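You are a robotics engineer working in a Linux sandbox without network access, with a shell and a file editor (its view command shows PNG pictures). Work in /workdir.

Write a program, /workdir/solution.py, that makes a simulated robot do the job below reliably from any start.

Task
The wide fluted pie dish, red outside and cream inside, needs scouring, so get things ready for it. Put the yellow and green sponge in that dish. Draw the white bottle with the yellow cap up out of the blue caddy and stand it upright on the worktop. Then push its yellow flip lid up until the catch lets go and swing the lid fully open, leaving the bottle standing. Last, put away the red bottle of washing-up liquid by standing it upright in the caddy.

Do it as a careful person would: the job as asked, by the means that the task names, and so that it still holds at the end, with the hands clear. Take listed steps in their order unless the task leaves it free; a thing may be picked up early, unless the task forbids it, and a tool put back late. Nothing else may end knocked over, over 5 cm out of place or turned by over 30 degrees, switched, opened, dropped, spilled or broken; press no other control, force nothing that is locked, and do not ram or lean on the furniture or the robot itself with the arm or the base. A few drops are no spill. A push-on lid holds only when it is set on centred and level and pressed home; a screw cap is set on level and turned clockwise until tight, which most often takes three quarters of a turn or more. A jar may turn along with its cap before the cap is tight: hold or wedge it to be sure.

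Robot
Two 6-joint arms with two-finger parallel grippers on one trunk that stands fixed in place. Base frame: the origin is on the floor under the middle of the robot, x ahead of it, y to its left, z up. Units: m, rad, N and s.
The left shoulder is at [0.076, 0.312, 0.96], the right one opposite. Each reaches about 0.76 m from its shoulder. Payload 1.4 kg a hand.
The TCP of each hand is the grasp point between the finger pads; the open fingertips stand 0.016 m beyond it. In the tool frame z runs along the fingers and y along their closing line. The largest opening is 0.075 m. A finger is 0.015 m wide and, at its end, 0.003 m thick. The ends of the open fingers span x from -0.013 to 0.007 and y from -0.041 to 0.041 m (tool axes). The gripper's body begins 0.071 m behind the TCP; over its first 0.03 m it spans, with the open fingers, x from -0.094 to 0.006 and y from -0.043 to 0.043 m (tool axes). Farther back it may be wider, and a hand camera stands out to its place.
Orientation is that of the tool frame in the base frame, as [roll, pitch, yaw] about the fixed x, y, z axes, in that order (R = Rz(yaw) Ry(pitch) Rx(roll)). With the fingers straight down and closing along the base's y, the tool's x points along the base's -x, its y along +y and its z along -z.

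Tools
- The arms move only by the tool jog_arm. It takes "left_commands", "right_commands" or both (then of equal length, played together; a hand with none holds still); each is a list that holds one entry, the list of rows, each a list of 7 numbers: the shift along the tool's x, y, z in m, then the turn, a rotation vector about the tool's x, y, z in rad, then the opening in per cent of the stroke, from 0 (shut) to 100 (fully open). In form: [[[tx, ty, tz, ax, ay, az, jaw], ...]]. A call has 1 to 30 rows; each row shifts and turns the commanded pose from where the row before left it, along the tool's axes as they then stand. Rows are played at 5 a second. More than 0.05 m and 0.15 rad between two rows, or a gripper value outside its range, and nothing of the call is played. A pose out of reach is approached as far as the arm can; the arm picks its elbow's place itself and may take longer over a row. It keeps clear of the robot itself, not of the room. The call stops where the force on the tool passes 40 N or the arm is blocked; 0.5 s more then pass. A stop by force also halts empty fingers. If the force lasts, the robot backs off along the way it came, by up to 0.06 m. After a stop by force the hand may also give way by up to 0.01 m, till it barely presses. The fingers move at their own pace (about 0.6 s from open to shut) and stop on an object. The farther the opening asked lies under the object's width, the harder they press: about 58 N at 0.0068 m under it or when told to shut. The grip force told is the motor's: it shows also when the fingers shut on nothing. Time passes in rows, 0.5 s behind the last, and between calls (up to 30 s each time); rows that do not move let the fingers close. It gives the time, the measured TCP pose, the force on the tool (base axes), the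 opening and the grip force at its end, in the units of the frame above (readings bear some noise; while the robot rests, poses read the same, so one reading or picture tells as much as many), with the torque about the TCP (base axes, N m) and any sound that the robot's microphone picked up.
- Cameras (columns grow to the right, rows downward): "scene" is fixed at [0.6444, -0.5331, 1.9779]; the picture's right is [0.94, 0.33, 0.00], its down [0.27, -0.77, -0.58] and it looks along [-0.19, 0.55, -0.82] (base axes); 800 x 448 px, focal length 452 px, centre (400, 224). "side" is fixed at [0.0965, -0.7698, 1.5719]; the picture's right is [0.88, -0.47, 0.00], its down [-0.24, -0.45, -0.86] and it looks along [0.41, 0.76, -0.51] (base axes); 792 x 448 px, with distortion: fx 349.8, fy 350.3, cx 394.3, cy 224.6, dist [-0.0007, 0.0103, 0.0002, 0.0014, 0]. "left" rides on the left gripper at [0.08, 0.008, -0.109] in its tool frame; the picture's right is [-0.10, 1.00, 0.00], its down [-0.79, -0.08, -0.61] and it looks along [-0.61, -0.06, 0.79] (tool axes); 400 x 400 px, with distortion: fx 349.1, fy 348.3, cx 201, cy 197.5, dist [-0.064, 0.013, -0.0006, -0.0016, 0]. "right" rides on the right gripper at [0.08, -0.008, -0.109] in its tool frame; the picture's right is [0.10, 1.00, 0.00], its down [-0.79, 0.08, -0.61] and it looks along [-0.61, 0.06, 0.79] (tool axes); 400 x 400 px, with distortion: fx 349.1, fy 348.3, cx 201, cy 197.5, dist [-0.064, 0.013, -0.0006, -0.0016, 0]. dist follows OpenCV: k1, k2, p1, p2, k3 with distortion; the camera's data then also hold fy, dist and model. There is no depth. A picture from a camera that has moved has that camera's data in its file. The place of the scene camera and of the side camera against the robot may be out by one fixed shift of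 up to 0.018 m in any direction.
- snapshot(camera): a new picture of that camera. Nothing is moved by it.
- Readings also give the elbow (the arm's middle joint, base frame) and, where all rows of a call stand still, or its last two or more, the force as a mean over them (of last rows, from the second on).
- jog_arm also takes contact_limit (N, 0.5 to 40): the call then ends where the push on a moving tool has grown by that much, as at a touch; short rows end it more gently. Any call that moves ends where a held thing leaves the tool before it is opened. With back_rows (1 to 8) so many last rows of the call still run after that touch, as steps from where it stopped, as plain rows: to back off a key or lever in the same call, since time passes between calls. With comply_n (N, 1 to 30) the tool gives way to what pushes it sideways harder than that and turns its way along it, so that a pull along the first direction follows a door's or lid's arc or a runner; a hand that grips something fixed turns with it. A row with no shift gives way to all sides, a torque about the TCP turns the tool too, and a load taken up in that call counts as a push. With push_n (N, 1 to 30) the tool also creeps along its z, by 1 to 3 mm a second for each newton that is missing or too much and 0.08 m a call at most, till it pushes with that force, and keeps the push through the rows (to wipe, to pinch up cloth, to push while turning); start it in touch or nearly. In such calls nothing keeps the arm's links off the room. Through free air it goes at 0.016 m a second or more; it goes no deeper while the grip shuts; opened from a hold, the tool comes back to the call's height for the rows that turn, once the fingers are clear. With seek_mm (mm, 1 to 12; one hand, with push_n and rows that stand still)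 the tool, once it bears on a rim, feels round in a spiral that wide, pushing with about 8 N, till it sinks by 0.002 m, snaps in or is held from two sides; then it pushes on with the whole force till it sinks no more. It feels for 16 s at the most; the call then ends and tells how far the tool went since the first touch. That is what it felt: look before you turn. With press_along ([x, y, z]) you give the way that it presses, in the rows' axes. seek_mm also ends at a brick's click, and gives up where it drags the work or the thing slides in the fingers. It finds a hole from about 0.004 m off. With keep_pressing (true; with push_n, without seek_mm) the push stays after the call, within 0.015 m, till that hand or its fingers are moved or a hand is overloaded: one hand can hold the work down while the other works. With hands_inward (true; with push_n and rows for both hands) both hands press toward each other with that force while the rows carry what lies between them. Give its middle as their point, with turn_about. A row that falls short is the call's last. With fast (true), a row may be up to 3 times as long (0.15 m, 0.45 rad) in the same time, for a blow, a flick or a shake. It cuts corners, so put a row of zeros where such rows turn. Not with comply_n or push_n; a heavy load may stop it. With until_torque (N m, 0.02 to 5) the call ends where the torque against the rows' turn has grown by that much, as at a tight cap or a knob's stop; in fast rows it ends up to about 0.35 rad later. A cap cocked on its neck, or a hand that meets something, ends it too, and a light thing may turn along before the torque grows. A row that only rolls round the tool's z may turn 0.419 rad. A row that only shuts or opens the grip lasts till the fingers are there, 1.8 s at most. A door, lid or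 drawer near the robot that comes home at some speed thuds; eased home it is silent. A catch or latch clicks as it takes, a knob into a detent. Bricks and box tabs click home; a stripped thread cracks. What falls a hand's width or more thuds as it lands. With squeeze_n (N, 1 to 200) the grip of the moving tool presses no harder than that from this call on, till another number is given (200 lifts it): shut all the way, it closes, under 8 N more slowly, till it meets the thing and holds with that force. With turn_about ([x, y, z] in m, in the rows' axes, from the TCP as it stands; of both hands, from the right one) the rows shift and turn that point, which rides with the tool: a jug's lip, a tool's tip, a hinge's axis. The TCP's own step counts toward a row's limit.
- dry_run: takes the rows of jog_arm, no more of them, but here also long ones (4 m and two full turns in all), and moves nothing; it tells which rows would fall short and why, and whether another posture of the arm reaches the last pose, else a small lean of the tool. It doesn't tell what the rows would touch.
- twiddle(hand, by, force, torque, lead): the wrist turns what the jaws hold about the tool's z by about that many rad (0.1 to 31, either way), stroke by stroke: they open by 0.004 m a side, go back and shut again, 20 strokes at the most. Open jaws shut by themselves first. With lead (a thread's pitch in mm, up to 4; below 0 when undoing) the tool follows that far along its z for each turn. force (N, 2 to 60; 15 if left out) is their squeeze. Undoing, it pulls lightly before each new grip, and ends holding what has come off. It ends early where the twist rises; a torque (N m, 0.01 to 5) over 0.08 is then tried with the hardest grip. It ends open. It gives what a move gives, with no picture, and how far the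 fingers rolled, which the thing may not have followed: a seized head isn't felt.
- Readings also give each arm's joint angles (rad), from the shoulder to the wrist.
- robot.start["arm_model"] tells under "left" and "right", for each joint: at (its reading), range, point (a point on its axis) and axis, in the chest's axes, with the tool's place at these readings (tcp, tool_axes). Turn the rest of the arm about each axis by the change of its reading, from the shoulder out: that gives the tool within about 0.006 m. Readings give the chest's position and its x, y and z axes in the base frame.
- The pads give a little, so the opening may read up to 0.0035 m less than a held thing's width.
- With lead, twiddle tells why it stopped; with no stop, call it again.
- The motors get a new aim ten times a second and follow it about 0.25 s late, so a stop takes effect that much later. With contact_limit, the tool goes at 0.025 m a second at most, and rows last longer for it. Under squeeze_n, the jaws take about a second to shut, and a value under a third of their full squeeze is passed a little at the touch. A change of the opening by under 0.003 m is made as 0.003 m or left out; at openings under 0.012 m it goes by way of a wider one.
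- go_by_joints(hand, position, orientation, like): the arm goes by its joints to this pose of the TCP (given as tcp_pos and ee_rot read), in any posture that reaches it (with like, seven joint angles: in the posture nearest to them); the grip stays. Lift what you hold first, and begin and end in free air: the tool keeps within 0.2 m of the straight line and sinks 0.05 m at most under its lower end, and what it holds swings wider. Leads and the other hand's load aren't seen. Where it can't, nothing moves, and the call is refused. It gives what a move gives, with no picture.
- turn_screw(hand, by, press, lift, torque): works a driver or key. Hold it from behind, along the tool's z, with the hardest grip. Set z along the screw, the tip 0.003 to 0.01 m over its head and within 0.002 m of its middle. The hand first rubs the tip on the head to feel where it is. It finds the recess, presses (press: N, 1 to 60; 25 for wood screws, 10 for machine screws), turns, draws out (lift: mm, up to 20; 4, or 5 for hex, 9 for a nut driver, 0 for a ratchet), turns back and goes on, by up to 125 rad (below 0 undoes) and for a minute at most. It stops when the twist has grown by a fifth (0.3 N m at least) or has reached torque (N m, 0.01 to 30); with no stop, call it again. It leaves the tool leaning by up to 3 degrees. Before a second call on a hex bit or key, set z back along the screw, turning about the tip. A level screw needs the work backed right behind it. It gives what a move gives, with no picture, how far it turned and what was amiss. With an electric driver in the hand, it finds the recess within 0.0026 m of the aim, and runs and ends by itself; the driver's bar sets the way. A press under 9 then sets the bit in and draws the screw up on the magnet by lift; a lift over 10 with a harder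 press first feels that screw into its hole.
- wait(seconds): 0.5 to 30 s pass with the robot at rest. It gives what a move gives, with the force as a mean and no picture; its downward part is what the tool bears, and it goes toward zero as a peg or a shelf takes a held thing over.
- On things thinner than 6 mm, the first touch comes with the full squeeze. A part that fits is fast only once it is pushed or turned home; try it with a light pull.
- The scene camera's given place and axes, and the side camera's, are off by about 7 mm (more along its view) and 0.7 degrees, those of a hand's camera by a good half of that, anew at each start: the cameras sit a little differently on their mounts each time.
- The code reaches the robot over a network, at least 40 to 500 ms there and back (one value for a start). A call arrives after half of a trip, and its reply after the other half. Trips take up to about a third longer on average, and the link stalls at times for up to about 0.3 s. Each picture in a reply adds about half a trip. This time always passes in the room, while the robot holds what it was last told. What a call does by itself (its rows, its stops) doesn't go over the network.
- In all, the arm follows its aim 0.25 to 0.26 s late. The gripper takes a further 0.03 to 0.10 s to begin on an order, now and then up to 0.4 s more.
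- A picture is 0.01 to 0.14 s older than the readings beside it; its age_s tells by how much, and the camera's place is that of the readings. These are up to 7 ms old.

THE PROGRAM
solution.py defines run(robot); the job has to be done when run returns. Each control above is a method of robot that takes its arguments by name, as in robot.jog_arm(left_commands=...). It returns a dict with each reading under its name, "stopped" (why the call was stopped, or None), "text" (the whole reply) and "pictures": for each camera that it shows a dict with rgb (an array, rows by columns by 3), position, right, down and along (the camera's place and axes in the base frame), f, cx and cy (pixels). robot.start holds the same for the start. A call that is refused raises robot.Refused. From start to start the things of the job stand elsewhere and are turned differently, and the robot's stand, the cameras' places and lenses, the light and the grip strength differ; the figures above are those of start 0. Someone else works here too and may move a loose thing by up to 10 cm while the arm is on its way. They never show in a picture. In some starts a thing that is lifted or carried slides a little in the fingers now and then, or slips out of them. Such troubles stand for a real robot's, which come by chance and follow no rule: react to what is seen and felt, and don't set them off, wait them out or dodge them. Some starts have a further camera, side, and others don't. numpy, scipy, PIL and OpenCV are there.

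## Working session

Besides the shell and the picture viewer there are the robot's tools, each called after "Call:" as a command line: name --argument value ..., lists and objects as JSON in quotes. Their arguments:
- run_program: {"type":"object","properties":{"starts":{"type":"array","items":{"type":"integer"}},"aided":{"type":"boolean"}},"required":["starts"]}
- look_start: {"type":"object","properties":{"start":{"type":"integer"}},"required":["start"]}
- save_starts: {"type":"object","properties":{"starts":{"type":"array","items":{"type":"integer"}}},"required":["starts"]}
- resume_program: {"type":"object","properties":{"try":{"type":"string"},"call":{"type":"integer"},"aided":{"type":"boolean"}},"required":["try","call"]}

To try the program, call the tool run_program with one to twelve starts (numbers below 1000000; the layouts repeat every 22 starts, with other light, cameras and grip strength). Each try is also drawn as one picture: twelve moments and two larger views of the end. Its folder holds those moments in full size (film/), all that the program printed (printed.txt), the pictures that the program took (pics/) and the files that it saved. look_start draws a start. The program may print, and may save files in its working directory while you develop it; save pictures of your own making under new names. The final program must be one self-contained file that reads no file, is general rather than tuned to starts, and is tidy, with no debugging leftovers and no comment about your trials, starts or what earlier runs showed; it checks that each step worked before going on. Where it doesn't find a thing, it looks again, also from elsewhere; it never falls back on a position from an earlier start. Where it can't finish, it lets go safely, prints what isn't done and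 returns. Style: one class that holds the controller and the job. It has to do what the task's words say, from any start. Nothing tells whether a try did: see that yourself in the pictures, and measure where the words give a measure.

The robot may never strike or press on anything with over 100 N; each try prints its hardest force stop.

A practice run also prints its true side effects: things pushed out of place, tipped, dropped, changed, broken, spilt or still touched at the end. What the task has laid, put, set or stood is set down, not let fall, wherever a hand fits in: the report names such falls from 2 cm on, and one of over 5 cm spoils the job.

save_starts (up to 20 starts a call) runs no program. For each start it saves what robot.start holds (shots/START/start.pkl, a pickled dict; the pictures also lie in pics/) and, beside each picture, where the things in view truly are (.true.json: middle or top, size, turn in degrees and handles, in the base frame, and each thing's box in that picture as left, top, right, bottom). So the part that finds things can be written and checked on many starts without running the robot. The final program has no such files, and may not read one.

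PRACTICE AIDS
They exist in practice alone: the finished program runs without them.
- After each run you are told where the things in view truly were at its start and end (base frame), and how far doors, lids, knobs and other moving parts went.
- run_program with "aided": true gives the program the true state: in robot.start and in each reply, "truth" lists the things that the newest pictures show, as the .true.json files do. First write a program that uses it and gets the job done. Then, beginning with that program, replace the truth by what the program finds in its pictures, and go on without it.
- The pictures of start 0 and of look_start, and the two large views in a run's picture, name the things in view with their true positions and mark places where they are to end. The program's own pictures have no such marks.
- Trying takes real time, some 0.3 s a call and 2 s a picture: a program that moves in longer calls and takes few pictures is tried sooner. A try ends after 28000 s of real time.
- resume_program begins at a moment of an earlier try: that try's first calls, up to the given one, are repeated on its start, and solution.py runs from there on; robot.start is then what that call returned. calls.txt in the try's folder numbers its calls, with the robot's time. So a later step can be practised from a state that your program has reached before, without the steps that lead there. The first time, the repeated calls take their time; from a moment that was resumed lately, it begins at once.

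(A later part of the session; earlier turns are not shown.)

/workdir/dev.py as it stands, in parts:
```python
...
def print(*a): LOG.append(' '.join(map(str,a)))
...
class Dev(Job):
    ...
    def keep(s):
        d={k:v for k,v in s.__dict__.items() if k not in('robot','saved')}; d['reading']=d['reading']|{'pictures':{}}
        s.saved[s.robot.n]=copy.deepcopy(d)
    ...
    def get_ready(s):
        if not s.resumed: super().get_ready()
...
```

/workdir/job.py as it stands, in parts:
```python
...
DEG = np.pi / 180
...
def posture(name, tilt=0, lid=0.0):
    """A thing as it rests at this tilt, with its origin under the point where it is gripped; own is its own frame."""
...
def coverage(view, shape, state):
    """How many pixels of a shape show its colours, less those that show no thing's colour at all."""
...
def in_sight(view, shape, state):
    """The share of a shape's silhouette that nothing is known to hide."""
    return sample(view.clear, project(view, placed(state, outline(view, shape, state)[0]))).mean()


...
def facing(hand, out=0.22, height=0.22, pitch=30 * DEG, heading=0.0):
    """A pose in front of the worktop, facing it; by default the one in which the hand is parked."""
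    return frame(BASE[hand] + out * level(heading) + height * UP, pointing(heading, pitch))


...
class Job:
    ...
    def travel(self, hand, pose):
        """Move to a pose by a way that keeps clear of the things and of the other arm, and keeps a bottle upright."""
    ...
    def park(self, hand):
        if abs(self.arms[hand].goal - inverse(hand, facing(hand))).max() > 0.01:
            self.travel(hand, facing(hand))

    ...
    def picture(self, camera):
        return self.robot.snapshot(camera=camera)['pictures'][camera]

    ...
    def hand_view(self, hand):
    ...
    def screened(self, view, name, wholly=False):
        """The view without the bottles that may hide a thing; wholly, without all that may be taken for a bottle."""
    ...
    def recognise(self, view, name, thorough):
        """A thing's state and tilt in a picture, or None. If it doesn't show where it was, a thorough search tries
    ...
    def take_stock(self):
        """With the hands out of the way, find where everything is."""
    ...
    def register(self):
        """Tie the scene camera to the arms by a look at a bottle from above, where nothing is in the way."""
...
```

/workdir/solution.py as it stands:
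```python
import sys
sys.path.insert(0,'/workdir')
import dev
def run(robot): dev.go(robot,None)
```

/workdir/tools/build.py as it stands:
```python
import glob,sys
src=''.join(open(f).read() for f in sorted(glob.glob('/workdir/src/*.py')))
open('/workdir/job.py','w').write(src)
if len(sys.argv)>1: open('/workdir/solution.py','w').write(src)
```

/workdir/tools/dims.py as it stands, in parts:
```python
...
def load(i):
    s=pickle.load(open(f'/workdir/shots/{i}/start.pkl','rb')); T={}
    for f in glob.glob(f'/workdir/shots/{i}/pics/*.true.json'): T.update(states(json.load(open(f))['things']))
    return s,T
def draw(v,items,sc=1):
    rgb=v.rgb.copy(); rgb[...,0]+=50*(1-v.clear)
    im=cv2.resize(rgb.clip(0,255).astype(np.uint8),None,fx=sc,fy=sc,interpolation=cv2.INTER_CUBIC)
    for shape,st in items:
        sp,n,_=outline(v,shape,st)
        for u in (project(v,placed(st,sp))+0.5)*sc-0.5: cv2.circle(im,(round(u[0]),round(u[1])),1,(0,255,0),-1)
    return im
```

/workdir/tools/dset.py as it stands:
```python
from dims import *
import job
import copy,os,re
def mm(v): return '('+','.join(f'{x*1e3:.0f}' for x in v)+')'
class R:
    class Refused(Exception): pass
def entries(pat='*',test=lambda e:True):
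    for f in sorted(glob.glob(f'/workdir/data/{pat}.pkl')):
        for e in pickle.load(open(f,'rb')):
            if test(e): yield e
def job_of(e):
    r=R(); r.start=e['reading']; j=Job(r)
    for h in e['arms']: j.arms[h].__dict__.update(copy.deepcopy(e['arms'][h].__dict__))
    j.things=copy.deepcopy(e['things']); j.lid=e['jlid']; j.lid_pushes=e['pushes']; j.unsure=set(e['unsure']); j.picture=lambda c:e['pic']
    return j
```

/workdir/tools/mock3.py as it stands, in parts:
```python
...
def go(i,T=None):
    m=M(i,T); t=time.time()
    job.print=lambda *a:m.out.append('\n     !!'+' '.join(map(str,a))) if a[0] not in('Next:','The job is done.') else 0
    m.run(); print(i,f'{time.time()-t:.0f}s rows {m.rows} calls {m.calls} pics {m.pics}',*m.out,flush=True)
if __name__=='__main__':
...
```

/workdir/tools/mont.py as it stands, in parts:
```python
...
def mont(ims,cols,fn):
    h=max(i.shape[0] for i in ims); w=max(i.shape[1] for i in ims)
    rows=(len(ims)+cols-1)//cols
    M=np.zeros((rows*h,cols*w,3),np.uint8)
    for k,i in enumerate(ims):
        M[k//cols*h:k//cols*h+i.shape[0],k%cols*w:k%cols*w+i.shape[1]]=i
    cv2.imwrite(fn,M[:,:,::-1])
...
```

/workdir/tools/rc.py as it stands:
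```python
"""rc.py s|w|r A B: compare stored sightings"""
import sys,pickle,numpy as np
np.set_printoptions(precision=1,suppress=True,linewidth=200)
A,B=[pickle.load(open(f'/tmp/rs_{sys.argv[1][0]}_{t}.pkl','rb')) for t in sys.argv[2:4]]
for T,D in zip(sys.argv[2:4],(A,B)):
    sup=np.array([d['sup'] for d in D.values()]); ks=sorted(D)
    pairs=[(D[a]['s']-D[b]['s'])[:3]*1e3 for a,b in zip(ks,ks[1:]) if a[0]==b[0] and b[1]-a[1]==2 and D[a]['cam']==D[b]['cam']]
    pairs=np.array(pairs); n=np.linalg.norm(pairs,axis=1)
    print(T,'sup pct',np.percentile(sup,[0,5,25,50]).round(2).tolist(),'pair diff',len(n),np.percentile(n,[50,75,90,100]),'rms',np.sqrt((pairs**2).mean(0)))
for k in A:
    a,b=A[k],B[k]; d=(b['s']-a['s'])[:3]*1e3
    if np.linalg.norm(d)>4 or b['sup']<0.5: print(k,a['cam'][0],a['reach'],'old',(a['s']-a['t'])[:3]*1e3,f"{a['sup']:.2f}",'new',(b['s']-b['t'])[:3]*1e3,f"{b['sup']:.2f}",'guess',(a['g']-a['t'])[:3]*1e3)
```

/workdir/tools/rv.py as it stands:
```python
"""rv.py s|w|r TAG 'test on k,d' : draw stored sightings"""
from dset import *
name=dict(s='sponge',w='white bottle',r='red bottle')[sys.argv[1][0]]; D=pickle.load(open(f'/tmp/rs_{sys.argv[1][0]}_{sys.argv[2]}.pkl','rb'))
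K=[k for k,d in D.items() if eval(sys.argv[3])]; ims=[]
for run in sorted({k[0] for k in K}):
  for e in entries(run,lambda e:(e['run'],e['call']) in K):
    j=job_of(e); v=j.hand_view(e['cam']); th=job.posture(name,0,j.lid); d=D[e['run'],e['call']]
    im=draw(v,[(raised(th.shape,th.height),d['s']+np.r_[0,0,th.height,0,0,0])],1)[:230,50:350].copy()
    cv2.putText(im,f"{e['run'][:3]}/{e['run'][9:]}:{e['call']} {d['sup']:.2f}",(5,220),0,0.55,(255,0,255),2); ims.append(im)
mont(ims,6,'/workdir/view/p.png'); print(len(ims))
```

```bash
cd /workdir/tools; cat lf.py sv.py; cat /tmp/a.txt; python3 rc.py w old new | cut -c1-170
```

```text
"""replay the look_for views"""
from dset import *
for run,c,name,forget in [('033_start34',11,'sponge',1),('033_start34',125,'red bottle',0),('033_start34',135,'sponge',0)]:
    e=next(entries(run,lambda e:e['call']==c)); j=job_of(e); h=e['cam']
    if c==135: j.things['red bottle']=e['T']['red bottle']+[0,-0.02,0,0,0,0]
    v=j.hand_view(h); v.position,v.error=v.position-j.arms[h].offset,0.025; t=time.time()
    print(run,c,name,j.recognise(j.screened(v,name),name,True),e['T'].get(name),time.time()-t)
"""sv.py [pat]: redo the surveys of the data set; prints what looks wrong"""
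from dset import *
TN={'white bottle':'cream cleaner','red bottle':'washing-up liquid'}
of=job.find
def f2(v,th,g,*a):
    r=of(v,th,g,*a); got.setdefault(th.name,[]).append((th.tilt,None if r is None else round(float(coverage(v,th.shape,r))))); return r
job.find=f2; n_=0
for pat in sys.argv[1:]:
  for e in entries(pat,lambda e:e['cam']=='scene'):
    j=job_of(e); T=e['T']; held=[a.holds for a in j.arms.values() if a.holds]; got={}; n_+=1
    j.shown=copy.deepcopy(e.get('shown')) or {n:(v.copy(),0) for n,v in j.things.items() if n not in j.unsure}; j.tilts.update(e.get('tilts',{})); old=copy.deepcopy(j.things); un=set(j.unsure)
    rest=not held and all(j.pose(h)[0,3]<0.3 for h in BASE)
    t=time.time(); ch=j.survey(rest); t=time.time()-t
    if not T: continue
    ref=np.median([(j.things[n]-T[n])[:2] for n in j.things if n in T],0); o=[]
    for n in THINGS:
        if n in held: continue
        tt=e['truth'].get(TN.get(n,n),{}).get('tilt') or 0
        if n in j.unsure: o.append(f'{n} UNSURE {got[n]}')
        elif j.tilts[n] or tt>10: o.append(f'{n} tilt {j.tilts[n]} true {tt} {j.things[n].round(3)} {got[n]}')
        elif n in T and np.linalg.norm((j.things[n]-T[n])[:2]-ref)>0.025: o.append(f'{n} OFF {mm((j.things[n]-T[n])[:2]-ref)} {got[n]}')
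        elif n in old and n not in un and distance(old[n],j.things[n])>0: o.append(f'{n} moved {mm((j.things[n]-old[n])[:2])} err {mm((j.things[n]-T[n])[:2]-ref)}')
        elif len(got[n])>1 or got[n][0][1] is None: o.append(f'{n[0]}:{got[n]}')
    if o: print(e['run'],e['call'],held,f'{t:.0f}s',*o,flush=True)
print(n_)
378
old sup pct [0.0, 0.11, 0.77, 0.86] pair diff 97 [ 2.3  3.2  4.5 47.5] rms [2.8 4.5 3.6]
new sup pct [0.0, 0.19, 0.77, 0.86] pair diff 97 [ 2.3  3.3  4.6 11. ] rms [1.7 2.3 1.7]
('015_start0', 58) l 0.04 old [ 10.5   3.5 -12.6] 0.61 new [11.5  2.  -6.5] 0.72 guess [15.1 -4.1 -3.6]
('015_start0', 72) l 0.04 old [  1.   24.2 -11.8] 0.61 new [ 7.3  3.5 -4.7] 0.74 guess [38.8 35.  45.9]
('015_start0', 79) l 0.04 old [46.7 35.5 82.8] 0.00 new [ 52.4 115.3 116.2] 0.00 guess [47.4 71.8 94.9]
('015_start0', 86) l 0.04 old [ 33.9 115.8 181. ] 0.00 new [ 30.4 135.7 143.6] 0.00 guess [ 58.2 107.2 144.5]
('015_start0', 93) l 0.04 old [ 40.7 150.  195.3] 0.00 new [ 38.  160.  197.1] 0.00 guess [ 70.9 139.8 186.4]
('015_start0', 99) l 0.04 old [ 55.9 163.2 235. ] 0.00 new [103.2 207.1 244.3] 0.00 guess [ 84.8 163.9 222.9]
('015_start0', 105) l 0.04 old [ 92.3 211.5 228.3] 0.00 new [108.1 199.9 262.3] 0.00 guess [ 84.8 164.  222.9]
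('015_start0', 111) l 0.04 old [ 58.3 154.1 275.4] 0.00 new [103.7 205.3 240.2] 0.00 guess [ 84.8 163.9 222.9]
('015_start0', 117) l 0.04 old [ 65.3 157.2 218.8] 0.00 new [115.7 187.  249.6] 0.00 guess [ 84.8 164.  222.9]
('015_start0', 123) l 0.04 old [ 66.7 160.8 227.5] 0.00 new [ 66.1 158.2 218.7] 0.00 guess [ 84.9 164.  222.9]
('015_start0', 129) l 0.04 old [ 69.  164.6 222.4] 0.00 new [ 70.2 158.6 218.5] 0.00 guess [ 84.8 164.  222.9]
('015_start0', 135) l 0.04 old [ 67.  161.6 233.5] 0.00 new [ 66.1 156.5 220.9] 0.00 guess [ 84.8 163.9 222.9]
('015_start0', 141) l 0.04 old [ 67.5 163.7 234.7] 0.00 new [ 65.3 151.2 214.9] 0.00 guess [ 84.8 164.  222.9]
('015_start0', 147) l 0.04 old [102.3 208.4 222.9] 0.00 new [111.5 168.4 224.8] 0.00 guess [ 84.8 163.9 222.9]
('015_start0', 153) l 0.04 old [ 70.1 173.7 272.7] 0.00 new [112.2 197.4 256.5] 0.00 guess [ 84.7 164.1 222.9]
('015_start0', 159) l 0.04 old [ 66.  158.7 230.8] 0.00 new [ 63.6 153.8 207.3] 0.00 guess [ 84.8 164.  222.9]
('015_start0', 165) l 0.04 old [ 64.3 160.7 229.8] 0.00 new [ 72.  170.7 242.1] 0.00 guess [ 84.8 164.  222.9]
('015_start0', 171) l 0.04 old [102.5 196.3 235.8] 0.00 new [114.5 189.6 251.5] 0.00 guess [ 84.7 164.  222.9]
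('015_start0', 177) l 0.04 old [ 68.4 155.5 229.8] 0.00 new [114.6 187.7 246.3] 0.00 guess [ 84.7 164.  222.9]
('015_start0', 183) l 0.04 old [ 65.5 157.1 221.9] 0.00 new [ 67.5 159.5 228. ] 0.00 guess [ 84.7 164.  222.9]
('015_start0', 189) l 0.04 old [ 97.3 203.1 238.2] 0.00 new [104.7 208.  241.9] 0.00 guess [ 84.8 163.9 222.9]
('016_start0', 55) l 0.04 old [17.7 -8.8 -2.1] 0.81 new [ 19.3 -12.   -0.3] 0.78 guess [ 2.4 10.2 -9.5]
('016_start0', 95) r 0.04 old [  3.6 -17.3  -0.2] 0.23 new [  3.6 -17.3  -0.2] 0.23 guess [ 9.8 -0.8 -1.9]
('016_start0', 121) r 0.04 old [24.6 -6.3  3. ] 0.42 new [17.6 -4.7  1.3] 0.41 guess [10.2 -1.3 -1.6]
('016_start0', 132) l 0.04 old [  9.9   5.6 -10. ] 0.82 new [11.8  2.4 -7.2] 0.82 guess [ 9.7  4.2 -9. ]
('016_start0', 147) r 0.04 old [37.5 -7.9 -3.5] 0.30 new [20.2 -1.1 -5.9] 0.64 guess [21.  -7.4  0.5]
('016_start0', 152) r 0.04 old [30.4 -6.4  0.5] 0.88 new [19.8 -4.6 -2.7] 0.84 guess [18.4 -3.1 -5.3]
('016_start0', 157) r 0.04 old [ 44.4 -26.6   6.4] 0.12 new [22.3 -6.8  1.2] 0.86 guess [ 29.3 -12.5   3.2]
('018_start1', 56) l 0.04 old [-8.   0.1  3. ] 0.53 new [-8.2  0.7  2.5] 0.47 guess [-1.8 -4.2  6.8]
('018_start1', 81) l 0.04 old [-1.  -7.6 25.2] 0.51 new [-4.7 -1.7 19.9] 0.45 guess [ 3.7 -8.3  3.8]
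('018_start1', 88) l 0.04 old [ 18.5 -39.1  50.7] 0.53 new [-1.7 -2.8 22.7] 0.44 guess [  7.5 -29.7  35. ]
('018_start1', 90) l 0.04 old [ 0.4 -3.8 24.8] 0.49 new [-1.2 -2.5 22.9] 0.48 guess [  9.6 -27.1  41.6]
('018_start1', 92) l 0.04 old [  7.5 -10.1  35.3] 0.57 new [-1.1  1.6 21. ] 0.43 guess [ 3.  -8.6 29.6]
('018_start1', 94) l 0.04 old [-2.6  2.2 21.1] 0.40 new [-6.1  5.8 16.8] 0.50 guess [  8.7 -10.6  37.9]
('018_start1', 104) r 0.04 old [-9.8  0.7 20.6] 0.42 new [-9.8  0.7 20.6] 0.42 guess [-2.6  0.4 42.5]
('018_start1', 111) r 0.04 old [-10.    1.7  20.5] 0.42 new [-10.    1.7  20.5] 0.42 guess [-0.9  2.7 43.6]
('018_start1', 118) r 0.04 old [-9.5  2.1 19.9] 0.40 new [-9.5  2.1 19.9] 0.40 guess [-1.   3.7 45.7]
('018_start1', 126) r 0.04 old [-9.6  2.  19.8] 0.37 new [-9.6  2.  19.8] 0.37 guess [-1.2  3.9 45.4]
('018_start1', 133) r 0.04 old [-9.4  1.9 19.9] 0.43 new [-9.3  1.9 19.9] 0.43 guess [-0.8  4.  44.6]
('018_start1', 140) r 0.04 old [19.4 12.6 45.5] 0.61 new [-10.1   1.1  20.6] 0.49 guess [-0.4  3.7 40.8]
('018_start1', 153) l 0.04 old [-11.4  11.8  13. ] 0.41 new [-11.6   9.   15.1] 0.32 guess [-16.7  22.2  19.3]
('018_start1', 155) l 0.04 old [-2.3  3.  20.9] 0.48 new [-3.2  4.2 19.1] 0.49 guess [-3.6  0.1 21.2]
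('018_start2', 82) r 0.04 old [10.3  2.  -5.1] 1.00 new [ 6.   1.  -5.7] 0.97 guess [ 3.1  0.4 -7. ]
('020_start1', 83) r 0.012 old [-6.8  1.8 26. ] 0.56 new [-9.4  0.5 22.9] 0.81 guess [-9.4 -2.8 22.2]
('022_start11', 66) r 0.012 old [ 6.4  2.5 -2.3] 0.92 new [ 2.4  2.2 -1. ] 0.89 guess [ 3.2  2.6 -0.8]
('022_start13', 76) r 0.05 old [-0.8  1.6 18.3] 1.00 new [-4.7  0.3 17.8] 1.00 guess [7.3 5.7 8.2]
('022_start15', 52) l 0.025 old [-4.7  2.8  2.7] 0.76 new [-3.8  0.1  5.4] 0.75 guess [ -1.8 -10.3  10.5]
('033_start17', 73) r 0.012 old [14.8  0.3 -2.5] 0.74 new [ 13.1  -1.  -11.3] 1.00 guess [ 12.8  -0.6 -10.8]
('033_start20', 72) r 0.012 old [ 1.5  0.7 -0.8] 0.73 new [ 1.   0.2 -5.8] 0.84 guess [ 4.7  0.1 -9.1]
('035_start26', 91) r 0.05 old [14.7  2.1  4.9] 1.00 new [-0.1  0.8  3.6] 0.95 guess [ 6.  16.6  1.6]
('035_start29', 59) l 0.06 old [ 19.2   0.9 -18.4] 0.74 new [ 21.4  -8.3 -11.9] 0.71 guess [-3.5 -9.5 -6.3]
```

```bash
cd /workdir/tools; export OMP_NUM_THREADS=1; sed -i 's/\[:230,50:350\]/[:int(os.environ.get("H",230)),50:350]/' rv.py; H=330 python3 rv.py w new "k in [('035_start29',59),('035_start29',61),('035_start26',91),('033_start17',73),('018_start1',88),('018_start1',153)] or (k[0]>'02' and d['sup']<0.66)"
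```

```text
13
```

View /workdir/view/p.png

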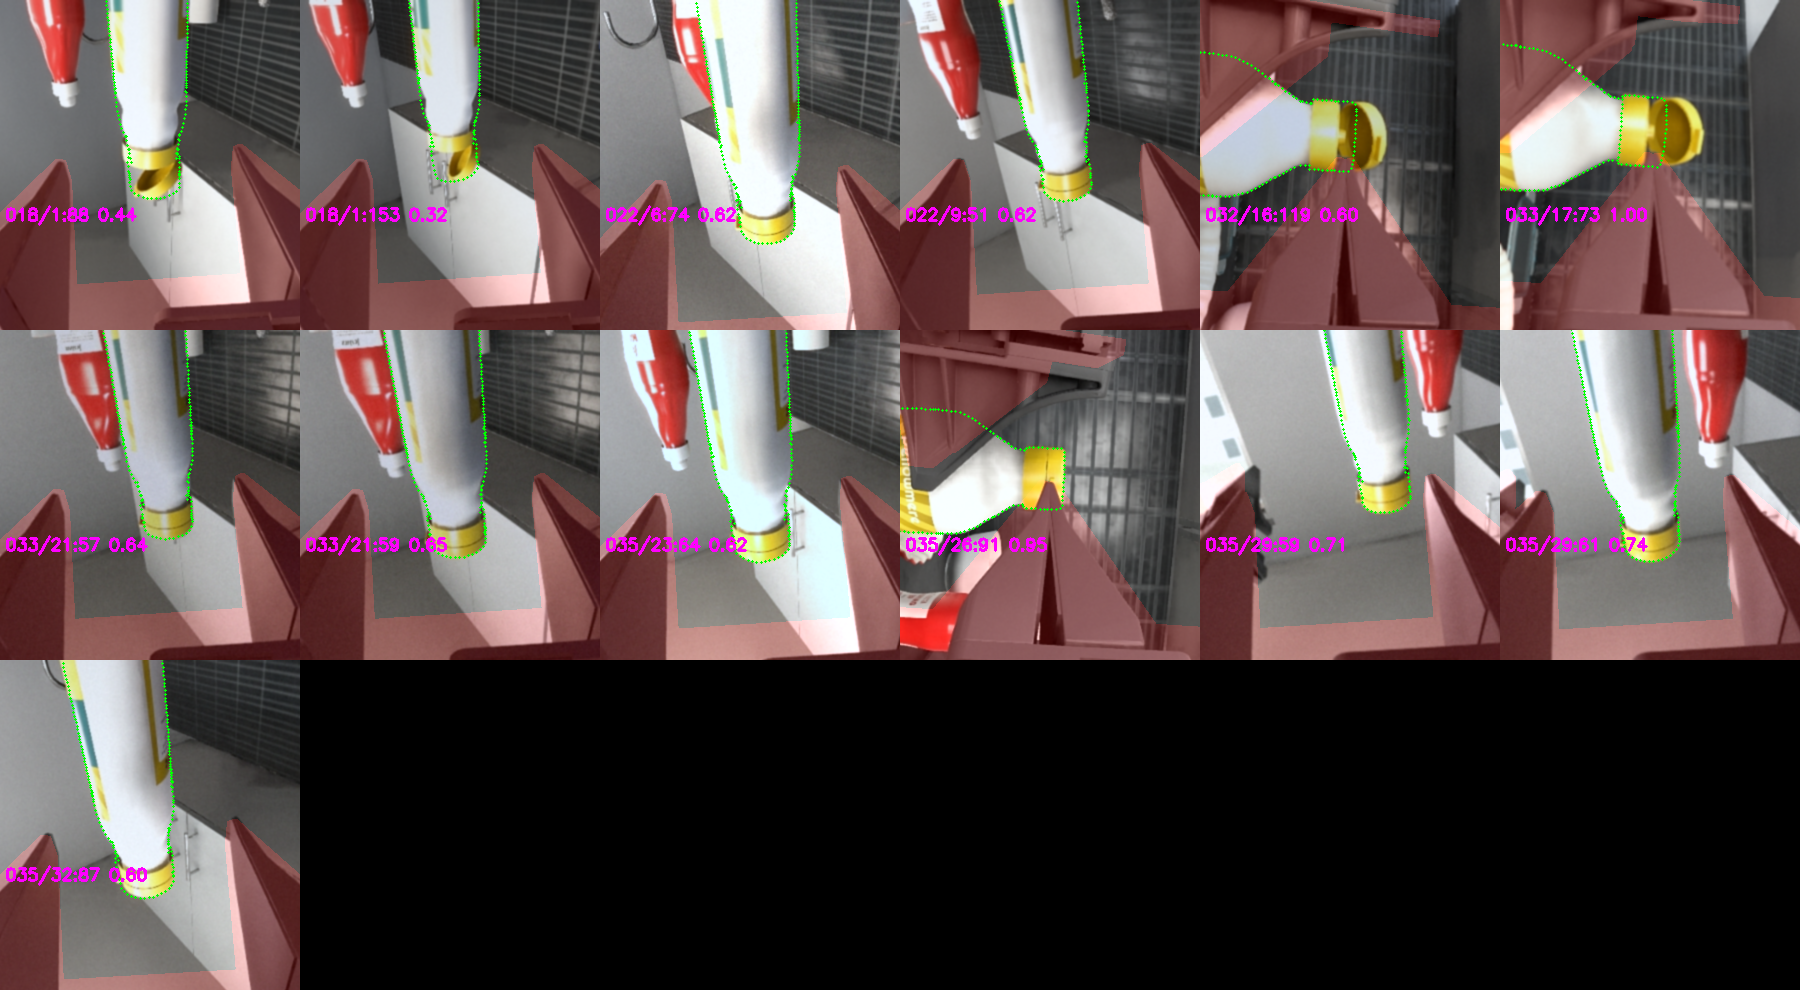

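```bash
cd /workdir/tools; export OMP_NUM_THREADS=1; python3 - <<'EOF'
import pickle,numpy as np
for t in ('r_new4','w_new','s_new'):
    D=pickle.load(open(f'/tmp/rs_{t}.pkl','rb'))
    bad=[(round(d['score'],2),round(d['sup'],2)) for k,d in D.items() if np.linalg.norm((d['s']-d['t'])[:3])>0.045 or d['sup']<0.3]
    good=np.array([(d['score'],d['sup']) for k,d in D.items() if np.linalg.norm((d['s']-d['t'])[:3])<0.045 and d['sup']>=0.3])
    print(t,'bad',sorted(set(bad))[-8:],'good score pct',np.percentile(good[:,0],[0,1,5,50]).round(2),'sup',np.percentile(good[:,1],[0,1,5,50]).round(2))
EOF
cat > lf2.py <<'EOF'
"""replay every wide hand search (look_for views) for every thing in the picture"""
from dset import *
of=job.find; ims=[]
def f2(v,th,g,*a):
    r=of(v,th,g,*a); got.append((th,r)); return r
job.find=f2
for e in entries(sys.argv[1],lambda e:e['cam']!='scene' and 'name' not in e and e['call']>5):
  for name in sys.argv[2].split(','):
    name=dict(s='sponge',w='white bottle',r='red bottle')[name]
    j=job_of(e); h=e['cam']; T=e['T']; got=[]
    j.unsure={name}
    v=j.hand_view(h); v.position,v.error=v.position-j.arms[h].offset,0.025; t=time.time()
    true=T[name]-np.r_[j.arms[h].offset,0,0,0]; vis=job.in_sight(j.screened(v,name),job.posture(name,0,j.lid).shape,true)
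    if vis<0.25: continue
    r=j.recognise(j.screened(v,name),name,True)
    print(len(ims),e['run'],e['call'],h[0],name[0],f'vis {vis:.2f}',None if r is None else (mm((r[0]-true)[:3]),r[1]),[(th.tilt,None if s is None else round(float(coverage(v,th.shape,s)))) for th,s in got],f'{time.time()-t:.0f}s',flush=True)
    im=draw(v,[] if r is None else [(job.posture(name,r[1],j.lid).shape,r[0])],1); im=cv2.resize(im,None,fx=0.7,fy=0.7,interpolation=cv2.INTER_AREA); cv2.putText(im,str(len(ims)),(5,260),0,0.7,(255,0,255),2); ims.append(im)
mont(ims,6,'/workdir/view/p.png')
EOF
timeout 550 python3 lf2.py '03*' r,w
```

```text
r_new4 bad [(np.float64(0.12), np.float64(0.06)), (np.float64(0.29), np.float64(0.15))] good score pct [0.46 0.65 0.72 0.84] sup [0.34 0.5  0.57 0.79]
w_new bad [(np.float64(0.09), np.float64(0.0)), (np.float64(0.1), np.float64(0.0)), (np.float64(0.11), np.float64(0.0)), (np.float64(0.12), np.float64(0.0)), (np.float64(0.13), np.float64(0.0)), (np.float64(0.14), np.float64(0.0)), (np.float64(0.15), np.float64(0.0)), (np.float64(0.43), np.float64(0.23))] good score pct [0.22 0.41 0.53 0.74] sup [0.32 0.42 0.62 0.88]
s_new bad [(np.float64(0.25), np.float64(0.0)), (np.float64(0.26), np.float64(0.03)), (np.float64(0.26), np.float64(0.17)), (np.float64(0.38), np.float64(0.09))] good score pct [0.43 0.44 0.55 0.71] sup [0.64 0.8  0.94 0.97]
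0 033_start34 11 r r vis 0.36 None [(0, None), (0, None), (90, None), (-90, None)] 48s
1 033_start34 125 r r vis 0.26 None [(0, None), (0, None), (90, None), (-90, None)] 15s
2 033_start34 125 r w vis 0.77 ('(29,46,-1)', 90) [(0, None), (0, None), (90, 1753), (-90, None)] 28s
3 033_start34 135 r w vis 0.72 ('(27,45,-1)', 90) [(0, None), (0, None), (90, 1744), (-90, None)] 28s
4 035_start24 114 r r vis 0.94 ('(5,-1,-9)', 0) [(0, 8205)] 1s
5 035_start24 114 r w vis 0.35 ('(126,58,19)', 90) [(0, None), (0, None), (90, 1507), (-90, -10633)] 39s
6 035_start30 79 r r vis 0.71 ('(15,6,22)', 90) [(0, None), (0, None), (90, 5277), (-90, None)] 45s
7 035_start30 95 r r vis 0.74 ('(-2,-5,-4)', 0) [(0, 8688), (0, 8440), (90, 4499), (-90, 3442)] 43s
8 035_start30 131 r r vis 0.26 None [(0, None), (0, None), (90, None), (-90, None)] 16s
9 035_start30 162 r w vis 0.28 ('(-22,-29,35)', 90) [(0, None), (0, None), (90, 4576), (-90, None)] 42s
10 035_start30 208 r w vis 0.75 ('(-29,-16,-2)', 0) [(0, 10106), (0, None), (90, 3765), (-90, -717)] 43s
11 035_start30 211 r w vis 0.26 ('(29,-3,-23)', 90) [(0, None), (0, None), (90, 4589), (-90, -16746)] 48s
12 035_start30 214 l r vis 0.39 None [(0, None), (0, None), (90, None), (-90, None)] 15s
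13 035_start30 214 l w vis 0.76 ('(-57,35,4)', -90) [(0, None), (0, None), (90, None), (-90, 9223)] 12s
14 035_start30 217 l r vis 0.35 None [(0, None), (0, None), (90, None), (-90, None)] 14s
15 035_start30 217 l w vis 0.43 ('(-2,-2,7)', 90) [(0, None), (0, None), (90, 475), (-90, None)] 16s
16 035_start34 11 r r vis 0.37 None [(0, None), (0, None), (90, None), (-90, None)] 39s
```

View /workdir/view/p.png

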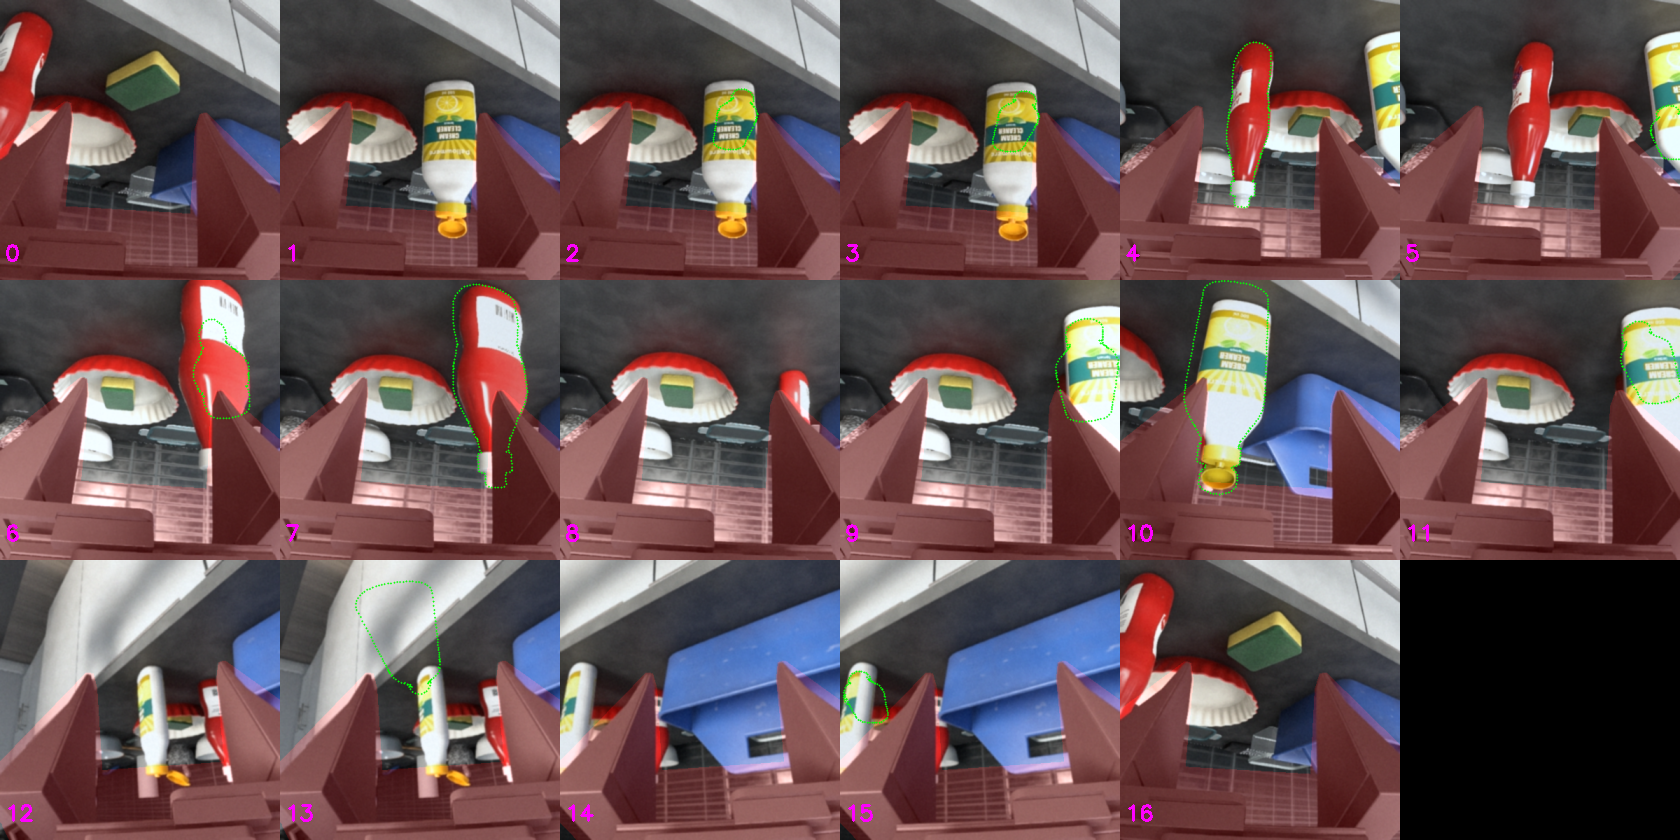

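```bash
cd /workdir && cat > looks.py <<'EOF'
import dev
from dev import *
class Looks(Dev):
    def run(s):
        s.get_ready(); s.register(); s.take_stock()
        for hand,inward in (('right',1),('left',-1)):
            for a in (0,25,50):
                s.travel(hand,facing(hand,0.26,0.16,60*DEG,inward*a*DEG)); s.picture(hand); s.keep()
            s.park(hand)
EOF
printf "import sys\nsys.path.insert(0,'/workdir')\nimport dev,looks\ndef run(robot): dev.go(robot,None,looks.Looks)\n" > solution.py; python3 tools/build.py
```

```text
(no output)
```

Call:
run_program --starts '[1,3,5,8,12,19]' --aided true

```text
start 1: the program ran to its end; ended at 56 s after 23 calls; force stops 0; side effects: none; picture: runs/036_start1/film.png
truly, at the start (base frame, m): sponge middle [0.412, -0.03, 0.939]; pie dish middle [0.653, -0.165, 0.945], turned -88.0 degrees; cream cleaner middle [0.541, 0.198, 1.03], turned -90.0 degrees; main worktop top [0.74, -0.06, 0.923], turned -90.0 degrees; cream cleaner flip lid middle [0.541, 0.198, 1.137], turned to -0.0 degrees (shut 0.0, open 150.0); washing-up liquid middle [0.421, -0.188, 1.035], turned -99.0 degrees; carry caddy middle [0.6, 0.288, 1.028], turned -90.0 degrees; grey-blue bowl middle [0.55, -0.502, 0.965], turned -90.0 degrees; cutlery drawer middle [0.575, 0.499, 0.718], slid to 0.0 (shut 0.0, open 0.42)
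truly, at the end (base frame, m): sponge middle [0.412, -0.03, 0.939]; pie dish middle [0.653, -0.165, 0.945], turned -88.0 degrees; cream cleaner middle [0.541, 0.198, 1.03], turned -90.0 degrees; main worktop top [0.74, -0.06, 0.923], turned -90.0 degrees; cream cleaner flip lid middle [0.541, 0.198, 1.137], turned to -0.0 degrees (shut 0.0, open 150.0); washing-up liquid middle [0.421, -0.188, 1.035], turned -99.0 degrees; carry caddy middle [0.6, 0.288, 1.028], turned -90.0 degrees; grey-blue bowl middle [0.55, -0.502, 0.965], turned -90.0 degrees
truly, parts that move: cream cleaner flip lid turns from 0 (shut) to 150 (open) degrees: -0 at the start, -0 to -0 on the way, -0 at the end; cutlery drawer slides from 0 (shut) to 420 (open) mm: 0 at the start, 0 to 0 on the way, 0 at the end

start 3: the program ran to its end; ended at 53 s after 23 calls; force stops 0; side effects: none; picture: runs/036_start3/film.png
truly, at the start (base frame, m): sponge middle [0.437, -0.038, 0.939]; pie dish middle [0.704, -0.153, 0.945], turned -156.0 degrees; cream cleaner middle [0.541, 0.226, 1.03], turned -90.0 degrees; main worktop top [0.74, -0.06, 0.923], turned -90.0 degrees; cream cleaner flip lid middle [0.541, 0.226, 1.137], turned to -0.0 degrees (shut 0.0, open 150.0); washing-up liquid middle [0.405, -0.201, 1.035], turned 142.0 degrees; carry caddy middle [0.6, 0.316, 1.028], turned -90.0 degrees; grey-blue bowl middle [0.55, -0.474, 0.965], turned -90.0 degrees; cutlery drawer middle [0.575, 0.499, 0.718], slid to 0.0 (shut 0.0, open 0.42)
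truly, at the end (base frame, m): sponge middle [0.437, -0.038, 0.939]; pie dish middle [0.704, -0.153, 0.945], turned -156.0 degrees; cream cleaner middle [0.541, 0.226, 1.03], turned -90.0 degrees; main worktop top [0.74, -0.06, 0.923], turned -90.0 degrees; cream cleaner flip lid middle [0.541, 0.226, 1.137], turned to -0.0 degrees (shut 0.0, open 150.0); washing-up liquid middle [0.405, -0.201, 1.035], turned 142.0 degrees; carry caddy middle [0.6, 0.316, 1.028], turned -90.0 degrees; grey-blue bowl middle [0.55, -0.474, 0.965], turned -90.0 degrees
truly, parts that move: cream cleaner flip lid turns from 0 (shut) to 150 (open) degrees: -0 at the start, -0 to -0 on the way, -0 at the end; cutlery drawer slides from 0 (shut) to 420 (open) mm: 0 at the start, 0 to 0 on the way, 0 at the end

start 5: the program ran to its end; ended at 59 s after 23 calls; force stops 0; side effects: none; picture: runs/036_start5/film.png
truly, at the start (base frame, m): sponge middle [0.414, -0.078, 0.939]; pie dish middle [0.684, -0.297, 0.945], turned 107.0 degrees; cream cleaner middle [0.541, 0.134, 1.03], turned -90.0 degrees; main worktop top [0.74, -0.16, 0.923], turned -90.0 degrees; cream cleaner flip lid middle [0.541, 0.134, 1.137], turned to -0.0 degrees (shut 0.0, open 150.0); washing-up liquid middle [0.429, -0.289, 1.035], turned 172.0 degrees; carry caddy middle [0.6, 0.224, 1.028], turned -90.0 degrees; grey-blue bowl middle [0.55, -0.566, 0.965], turned -90.0 degrees; cutlery drawer middle [0.575, 0.399, 0.718], slid to 0.0 (shut 0.0, open 0.42)
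truly, at the end (base frame, m): sponge middle [0.414, -0.078, 0.939]; pie dish middle [0.684, -0.297, 0.945], turned 107.0 degrees; cream cleaner middle [0.541, 0.134, 1.03], turned -90.0 degrees; main worktop top [0.74, -0.16, 0.923], turned -90.0 degrees; cream cleaner flip lid middle [0.541, 0.134, 1.137], turned to -0.0 degrees (shut 0.0, open 150.0); washing-up liquid middle [0.429, -0.289, 1.035], turned 172.0 degrees; carry caddy middle [0.6, 0.224, 1.028], turned -90.0 degrees; grey-blue bowl middle [0.55, -0.566, 0.965], turned -90.0 degrees
truly, parts that move: cream cleaner flip lid turns from 0 (shut) to 150 (open) degrees: -0 at the start, -0 to -0 on the way, -0 at the end; cutlery drawer slides from 0 (shut) to 420 (open) mm: 0 at the start, 0 to 0 on the way, 0 at the end

start 8: the program ran to its end; ended at 57 s after 23 calls; force stops 0; side effects: none; picture: runs/036_start8/film.png
truly, at the start (base frame, m): sponge middle [0.438, -0.108, 0.939]; pie dish middle [0.666, -0.339, 0.945], turned -97.0 degrees; cream cleaner middle [0.541, 0.075, 1.03], turned -90.0 degrees; main worktop top [0.74, -0.21, 0.923], turned -90.0 degrees; cream cleaner flip lid middle [0.541, 0.075, 1.137], turned to -0.0 degrees (shut 0.0, open 150.0); washing-up liquid middle [0.427, -0.231, 1.035], turned 68.0 degrees; carry caddy middle [0.6, 0.165, 1.028], turned -90.0 degrees; cutlery drawer middle [0.575, 0.349, 0.718], slid to 0.0 (shut 0.0, open 0.42); grey-blue bowl middle [0.55, -0.625, 0.965], turned -90.0 degrees
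truly, at the end (base frame, m): sponge middle [0.438, -0.108, 0.939]; pie dish middle [0.666, -0.339, 0.945], turned -97.0 degrees; cream cleaner middle [0.541, 0.075, 1.03], turned -90.0 degrees; main worktop top [0.74, -0.21, 0.923], turned -90.0 degrees; cream cleaner flip lid middle [0.541, 0.075, 1.137], turned to -0.0 degrees (shut 0.0, open 150.0); washing-up liquid middle [0.427, -0.231, 1.035], turned 68.0 degrees; carry caddy middle [0.6, 0.165, 1.028], turned -90.0 degrees
truly, parts that move: cream cleaner flip lid turns from 0 (shut) to 150 (open) degrees: -0 at the start, -0 to -0 on the way, -0 at the end; cutlery drawer slides from 0 (shut) to 420 (open) mm: 0 at the start, 0 to 0 on the way, 0 at the end

start 12: the program ran to its end; ended at 54 s after 23 calls; force stops 0; side effects: none; picture: runs/036_start12/film.png
truly, at the start (base frame, m): sponge middle [0.441, -0.105, 0.939]; pie dish middle [0.652, -0.14, 0.945], turned -174.0 degrees; cream cleaner middle [0.505, 0.15, 1.03], turned -90.0 degrees; main worktop top [0.74, -0.16, 0.923], turned -90.0 degrees; cream cleaner flip lid middle [0.505, 0.15, 1.137], turned to -0.0 degrees (shut 0.0, open 150.0); washing-up liquid middle [0.454, -0.269, 1.035], turned 164.0 degrees; carry caddy middle [0.564, 0.24, 1.028], turned -90.0 degrees; grey-blue bowl middle [0.514, -0.55, 0.965], turned -90.0 degrees
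truly, at the end (base frame, m): sponge middle [0.441, -0.105, 0.939]; pie dish middle [0.652, -0.14, 0.945], turned -174.0 degrees; cream cleaner middle [0.505, 0.15, 1.03], turned -90.0 degrees; main worktop top [0.74, -0.16, 0.923], turned -90.0 degrees; cream cleaner flip lid middle [0.505, 0.15, 1.137], turned to -0.0 degrees (shut 0.0, open 150.0); washing-up liquid middle [0.454, -0.269, 1.035], turned 164.0 degrees; carry caddy middle [0.564, 0.24, 1.028], turned -90.0 degrees; grey-blue bowl middle [0.514, -0.55, 0.965], turned -90.0 degrees
truly, parts that move: cream cleaner flip lid turns from 0 (shut) to 150 (open) degrees: -0 at the start, -0 to -0 on the way, -0 at the end; cutlery drawer slides from 0 (shut) to 420 (open) mm: 0 at the start, 0 to 0 on the way, 0 at the end

start 19: the program ran to its end; ended at 59 s after 23 calls; force stops 0; side effects: none; picture: runs/036_start19/film.png
truly, at the start (base frame, m): sponge middle [0.453, -0.027, 0.939]; pie dish middle [0.644, -0.247, 0.945], turned 0.0 degrees; cream cleaner middle [0.478, 0.15, 1.03], turned -90.0 degrees; main worktop top [0.74, -0.16, 0.923], turned -90.0 degrees; cream cleaner flip lid middle [0.478, 0.15, 1.137], turned to -0.0 degrees (shut 0.0, open 150.0); washing-up liquid middle [0.467, -0.177, 1.035], turned -92.0 degrees; carry caddy middle [0.537, 0.24, 1.028], turned -90.0 degrees; grey-blue bowl middle [0.487, -0.55, 0.965], turned -90.0 degrees
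truly, at the end (base frame, m): sponge middle [0.453, -0.027, 0.939]; pie dish middle [0.644, -0.247, 0.945], turned 0.0 degrees; cream cleaner middle [0.478, 0.15, 1.03], turned -90.0 degrees; main worktop top [0.74, -0.16, 0.923], turned -90.0 degrees; cream cleaner flip lid middle [0.478, 0.15, 1.137], turned to -0.0 degrees (shut 0.0, open 150.0); washing-up liquid middle [0.467, -0.177, 1.035], turned -92.0 degrees; carry caddy middle [0.537, 0.24, 1.028], turned -90.0 degrees; grey-blue bowl middle [0.487, -0.55, 0.965], turned -90.0 degrees
truly, parts that move: cream cleaner flip lid turns from 0 (shut) to 150 (open) degrees: -0 at the start, -0 to -0 on the way, -0 at the end; cutlery drawer slides from 0 (shut) to 420 (open) mm: 0 at the start, 0 to 0 on the way, 0 at the end; oven function knob turns from 0 (shut) to 315 (open) degrees: 135 at the start, 135 to 135 on the way, 135 at the end
```

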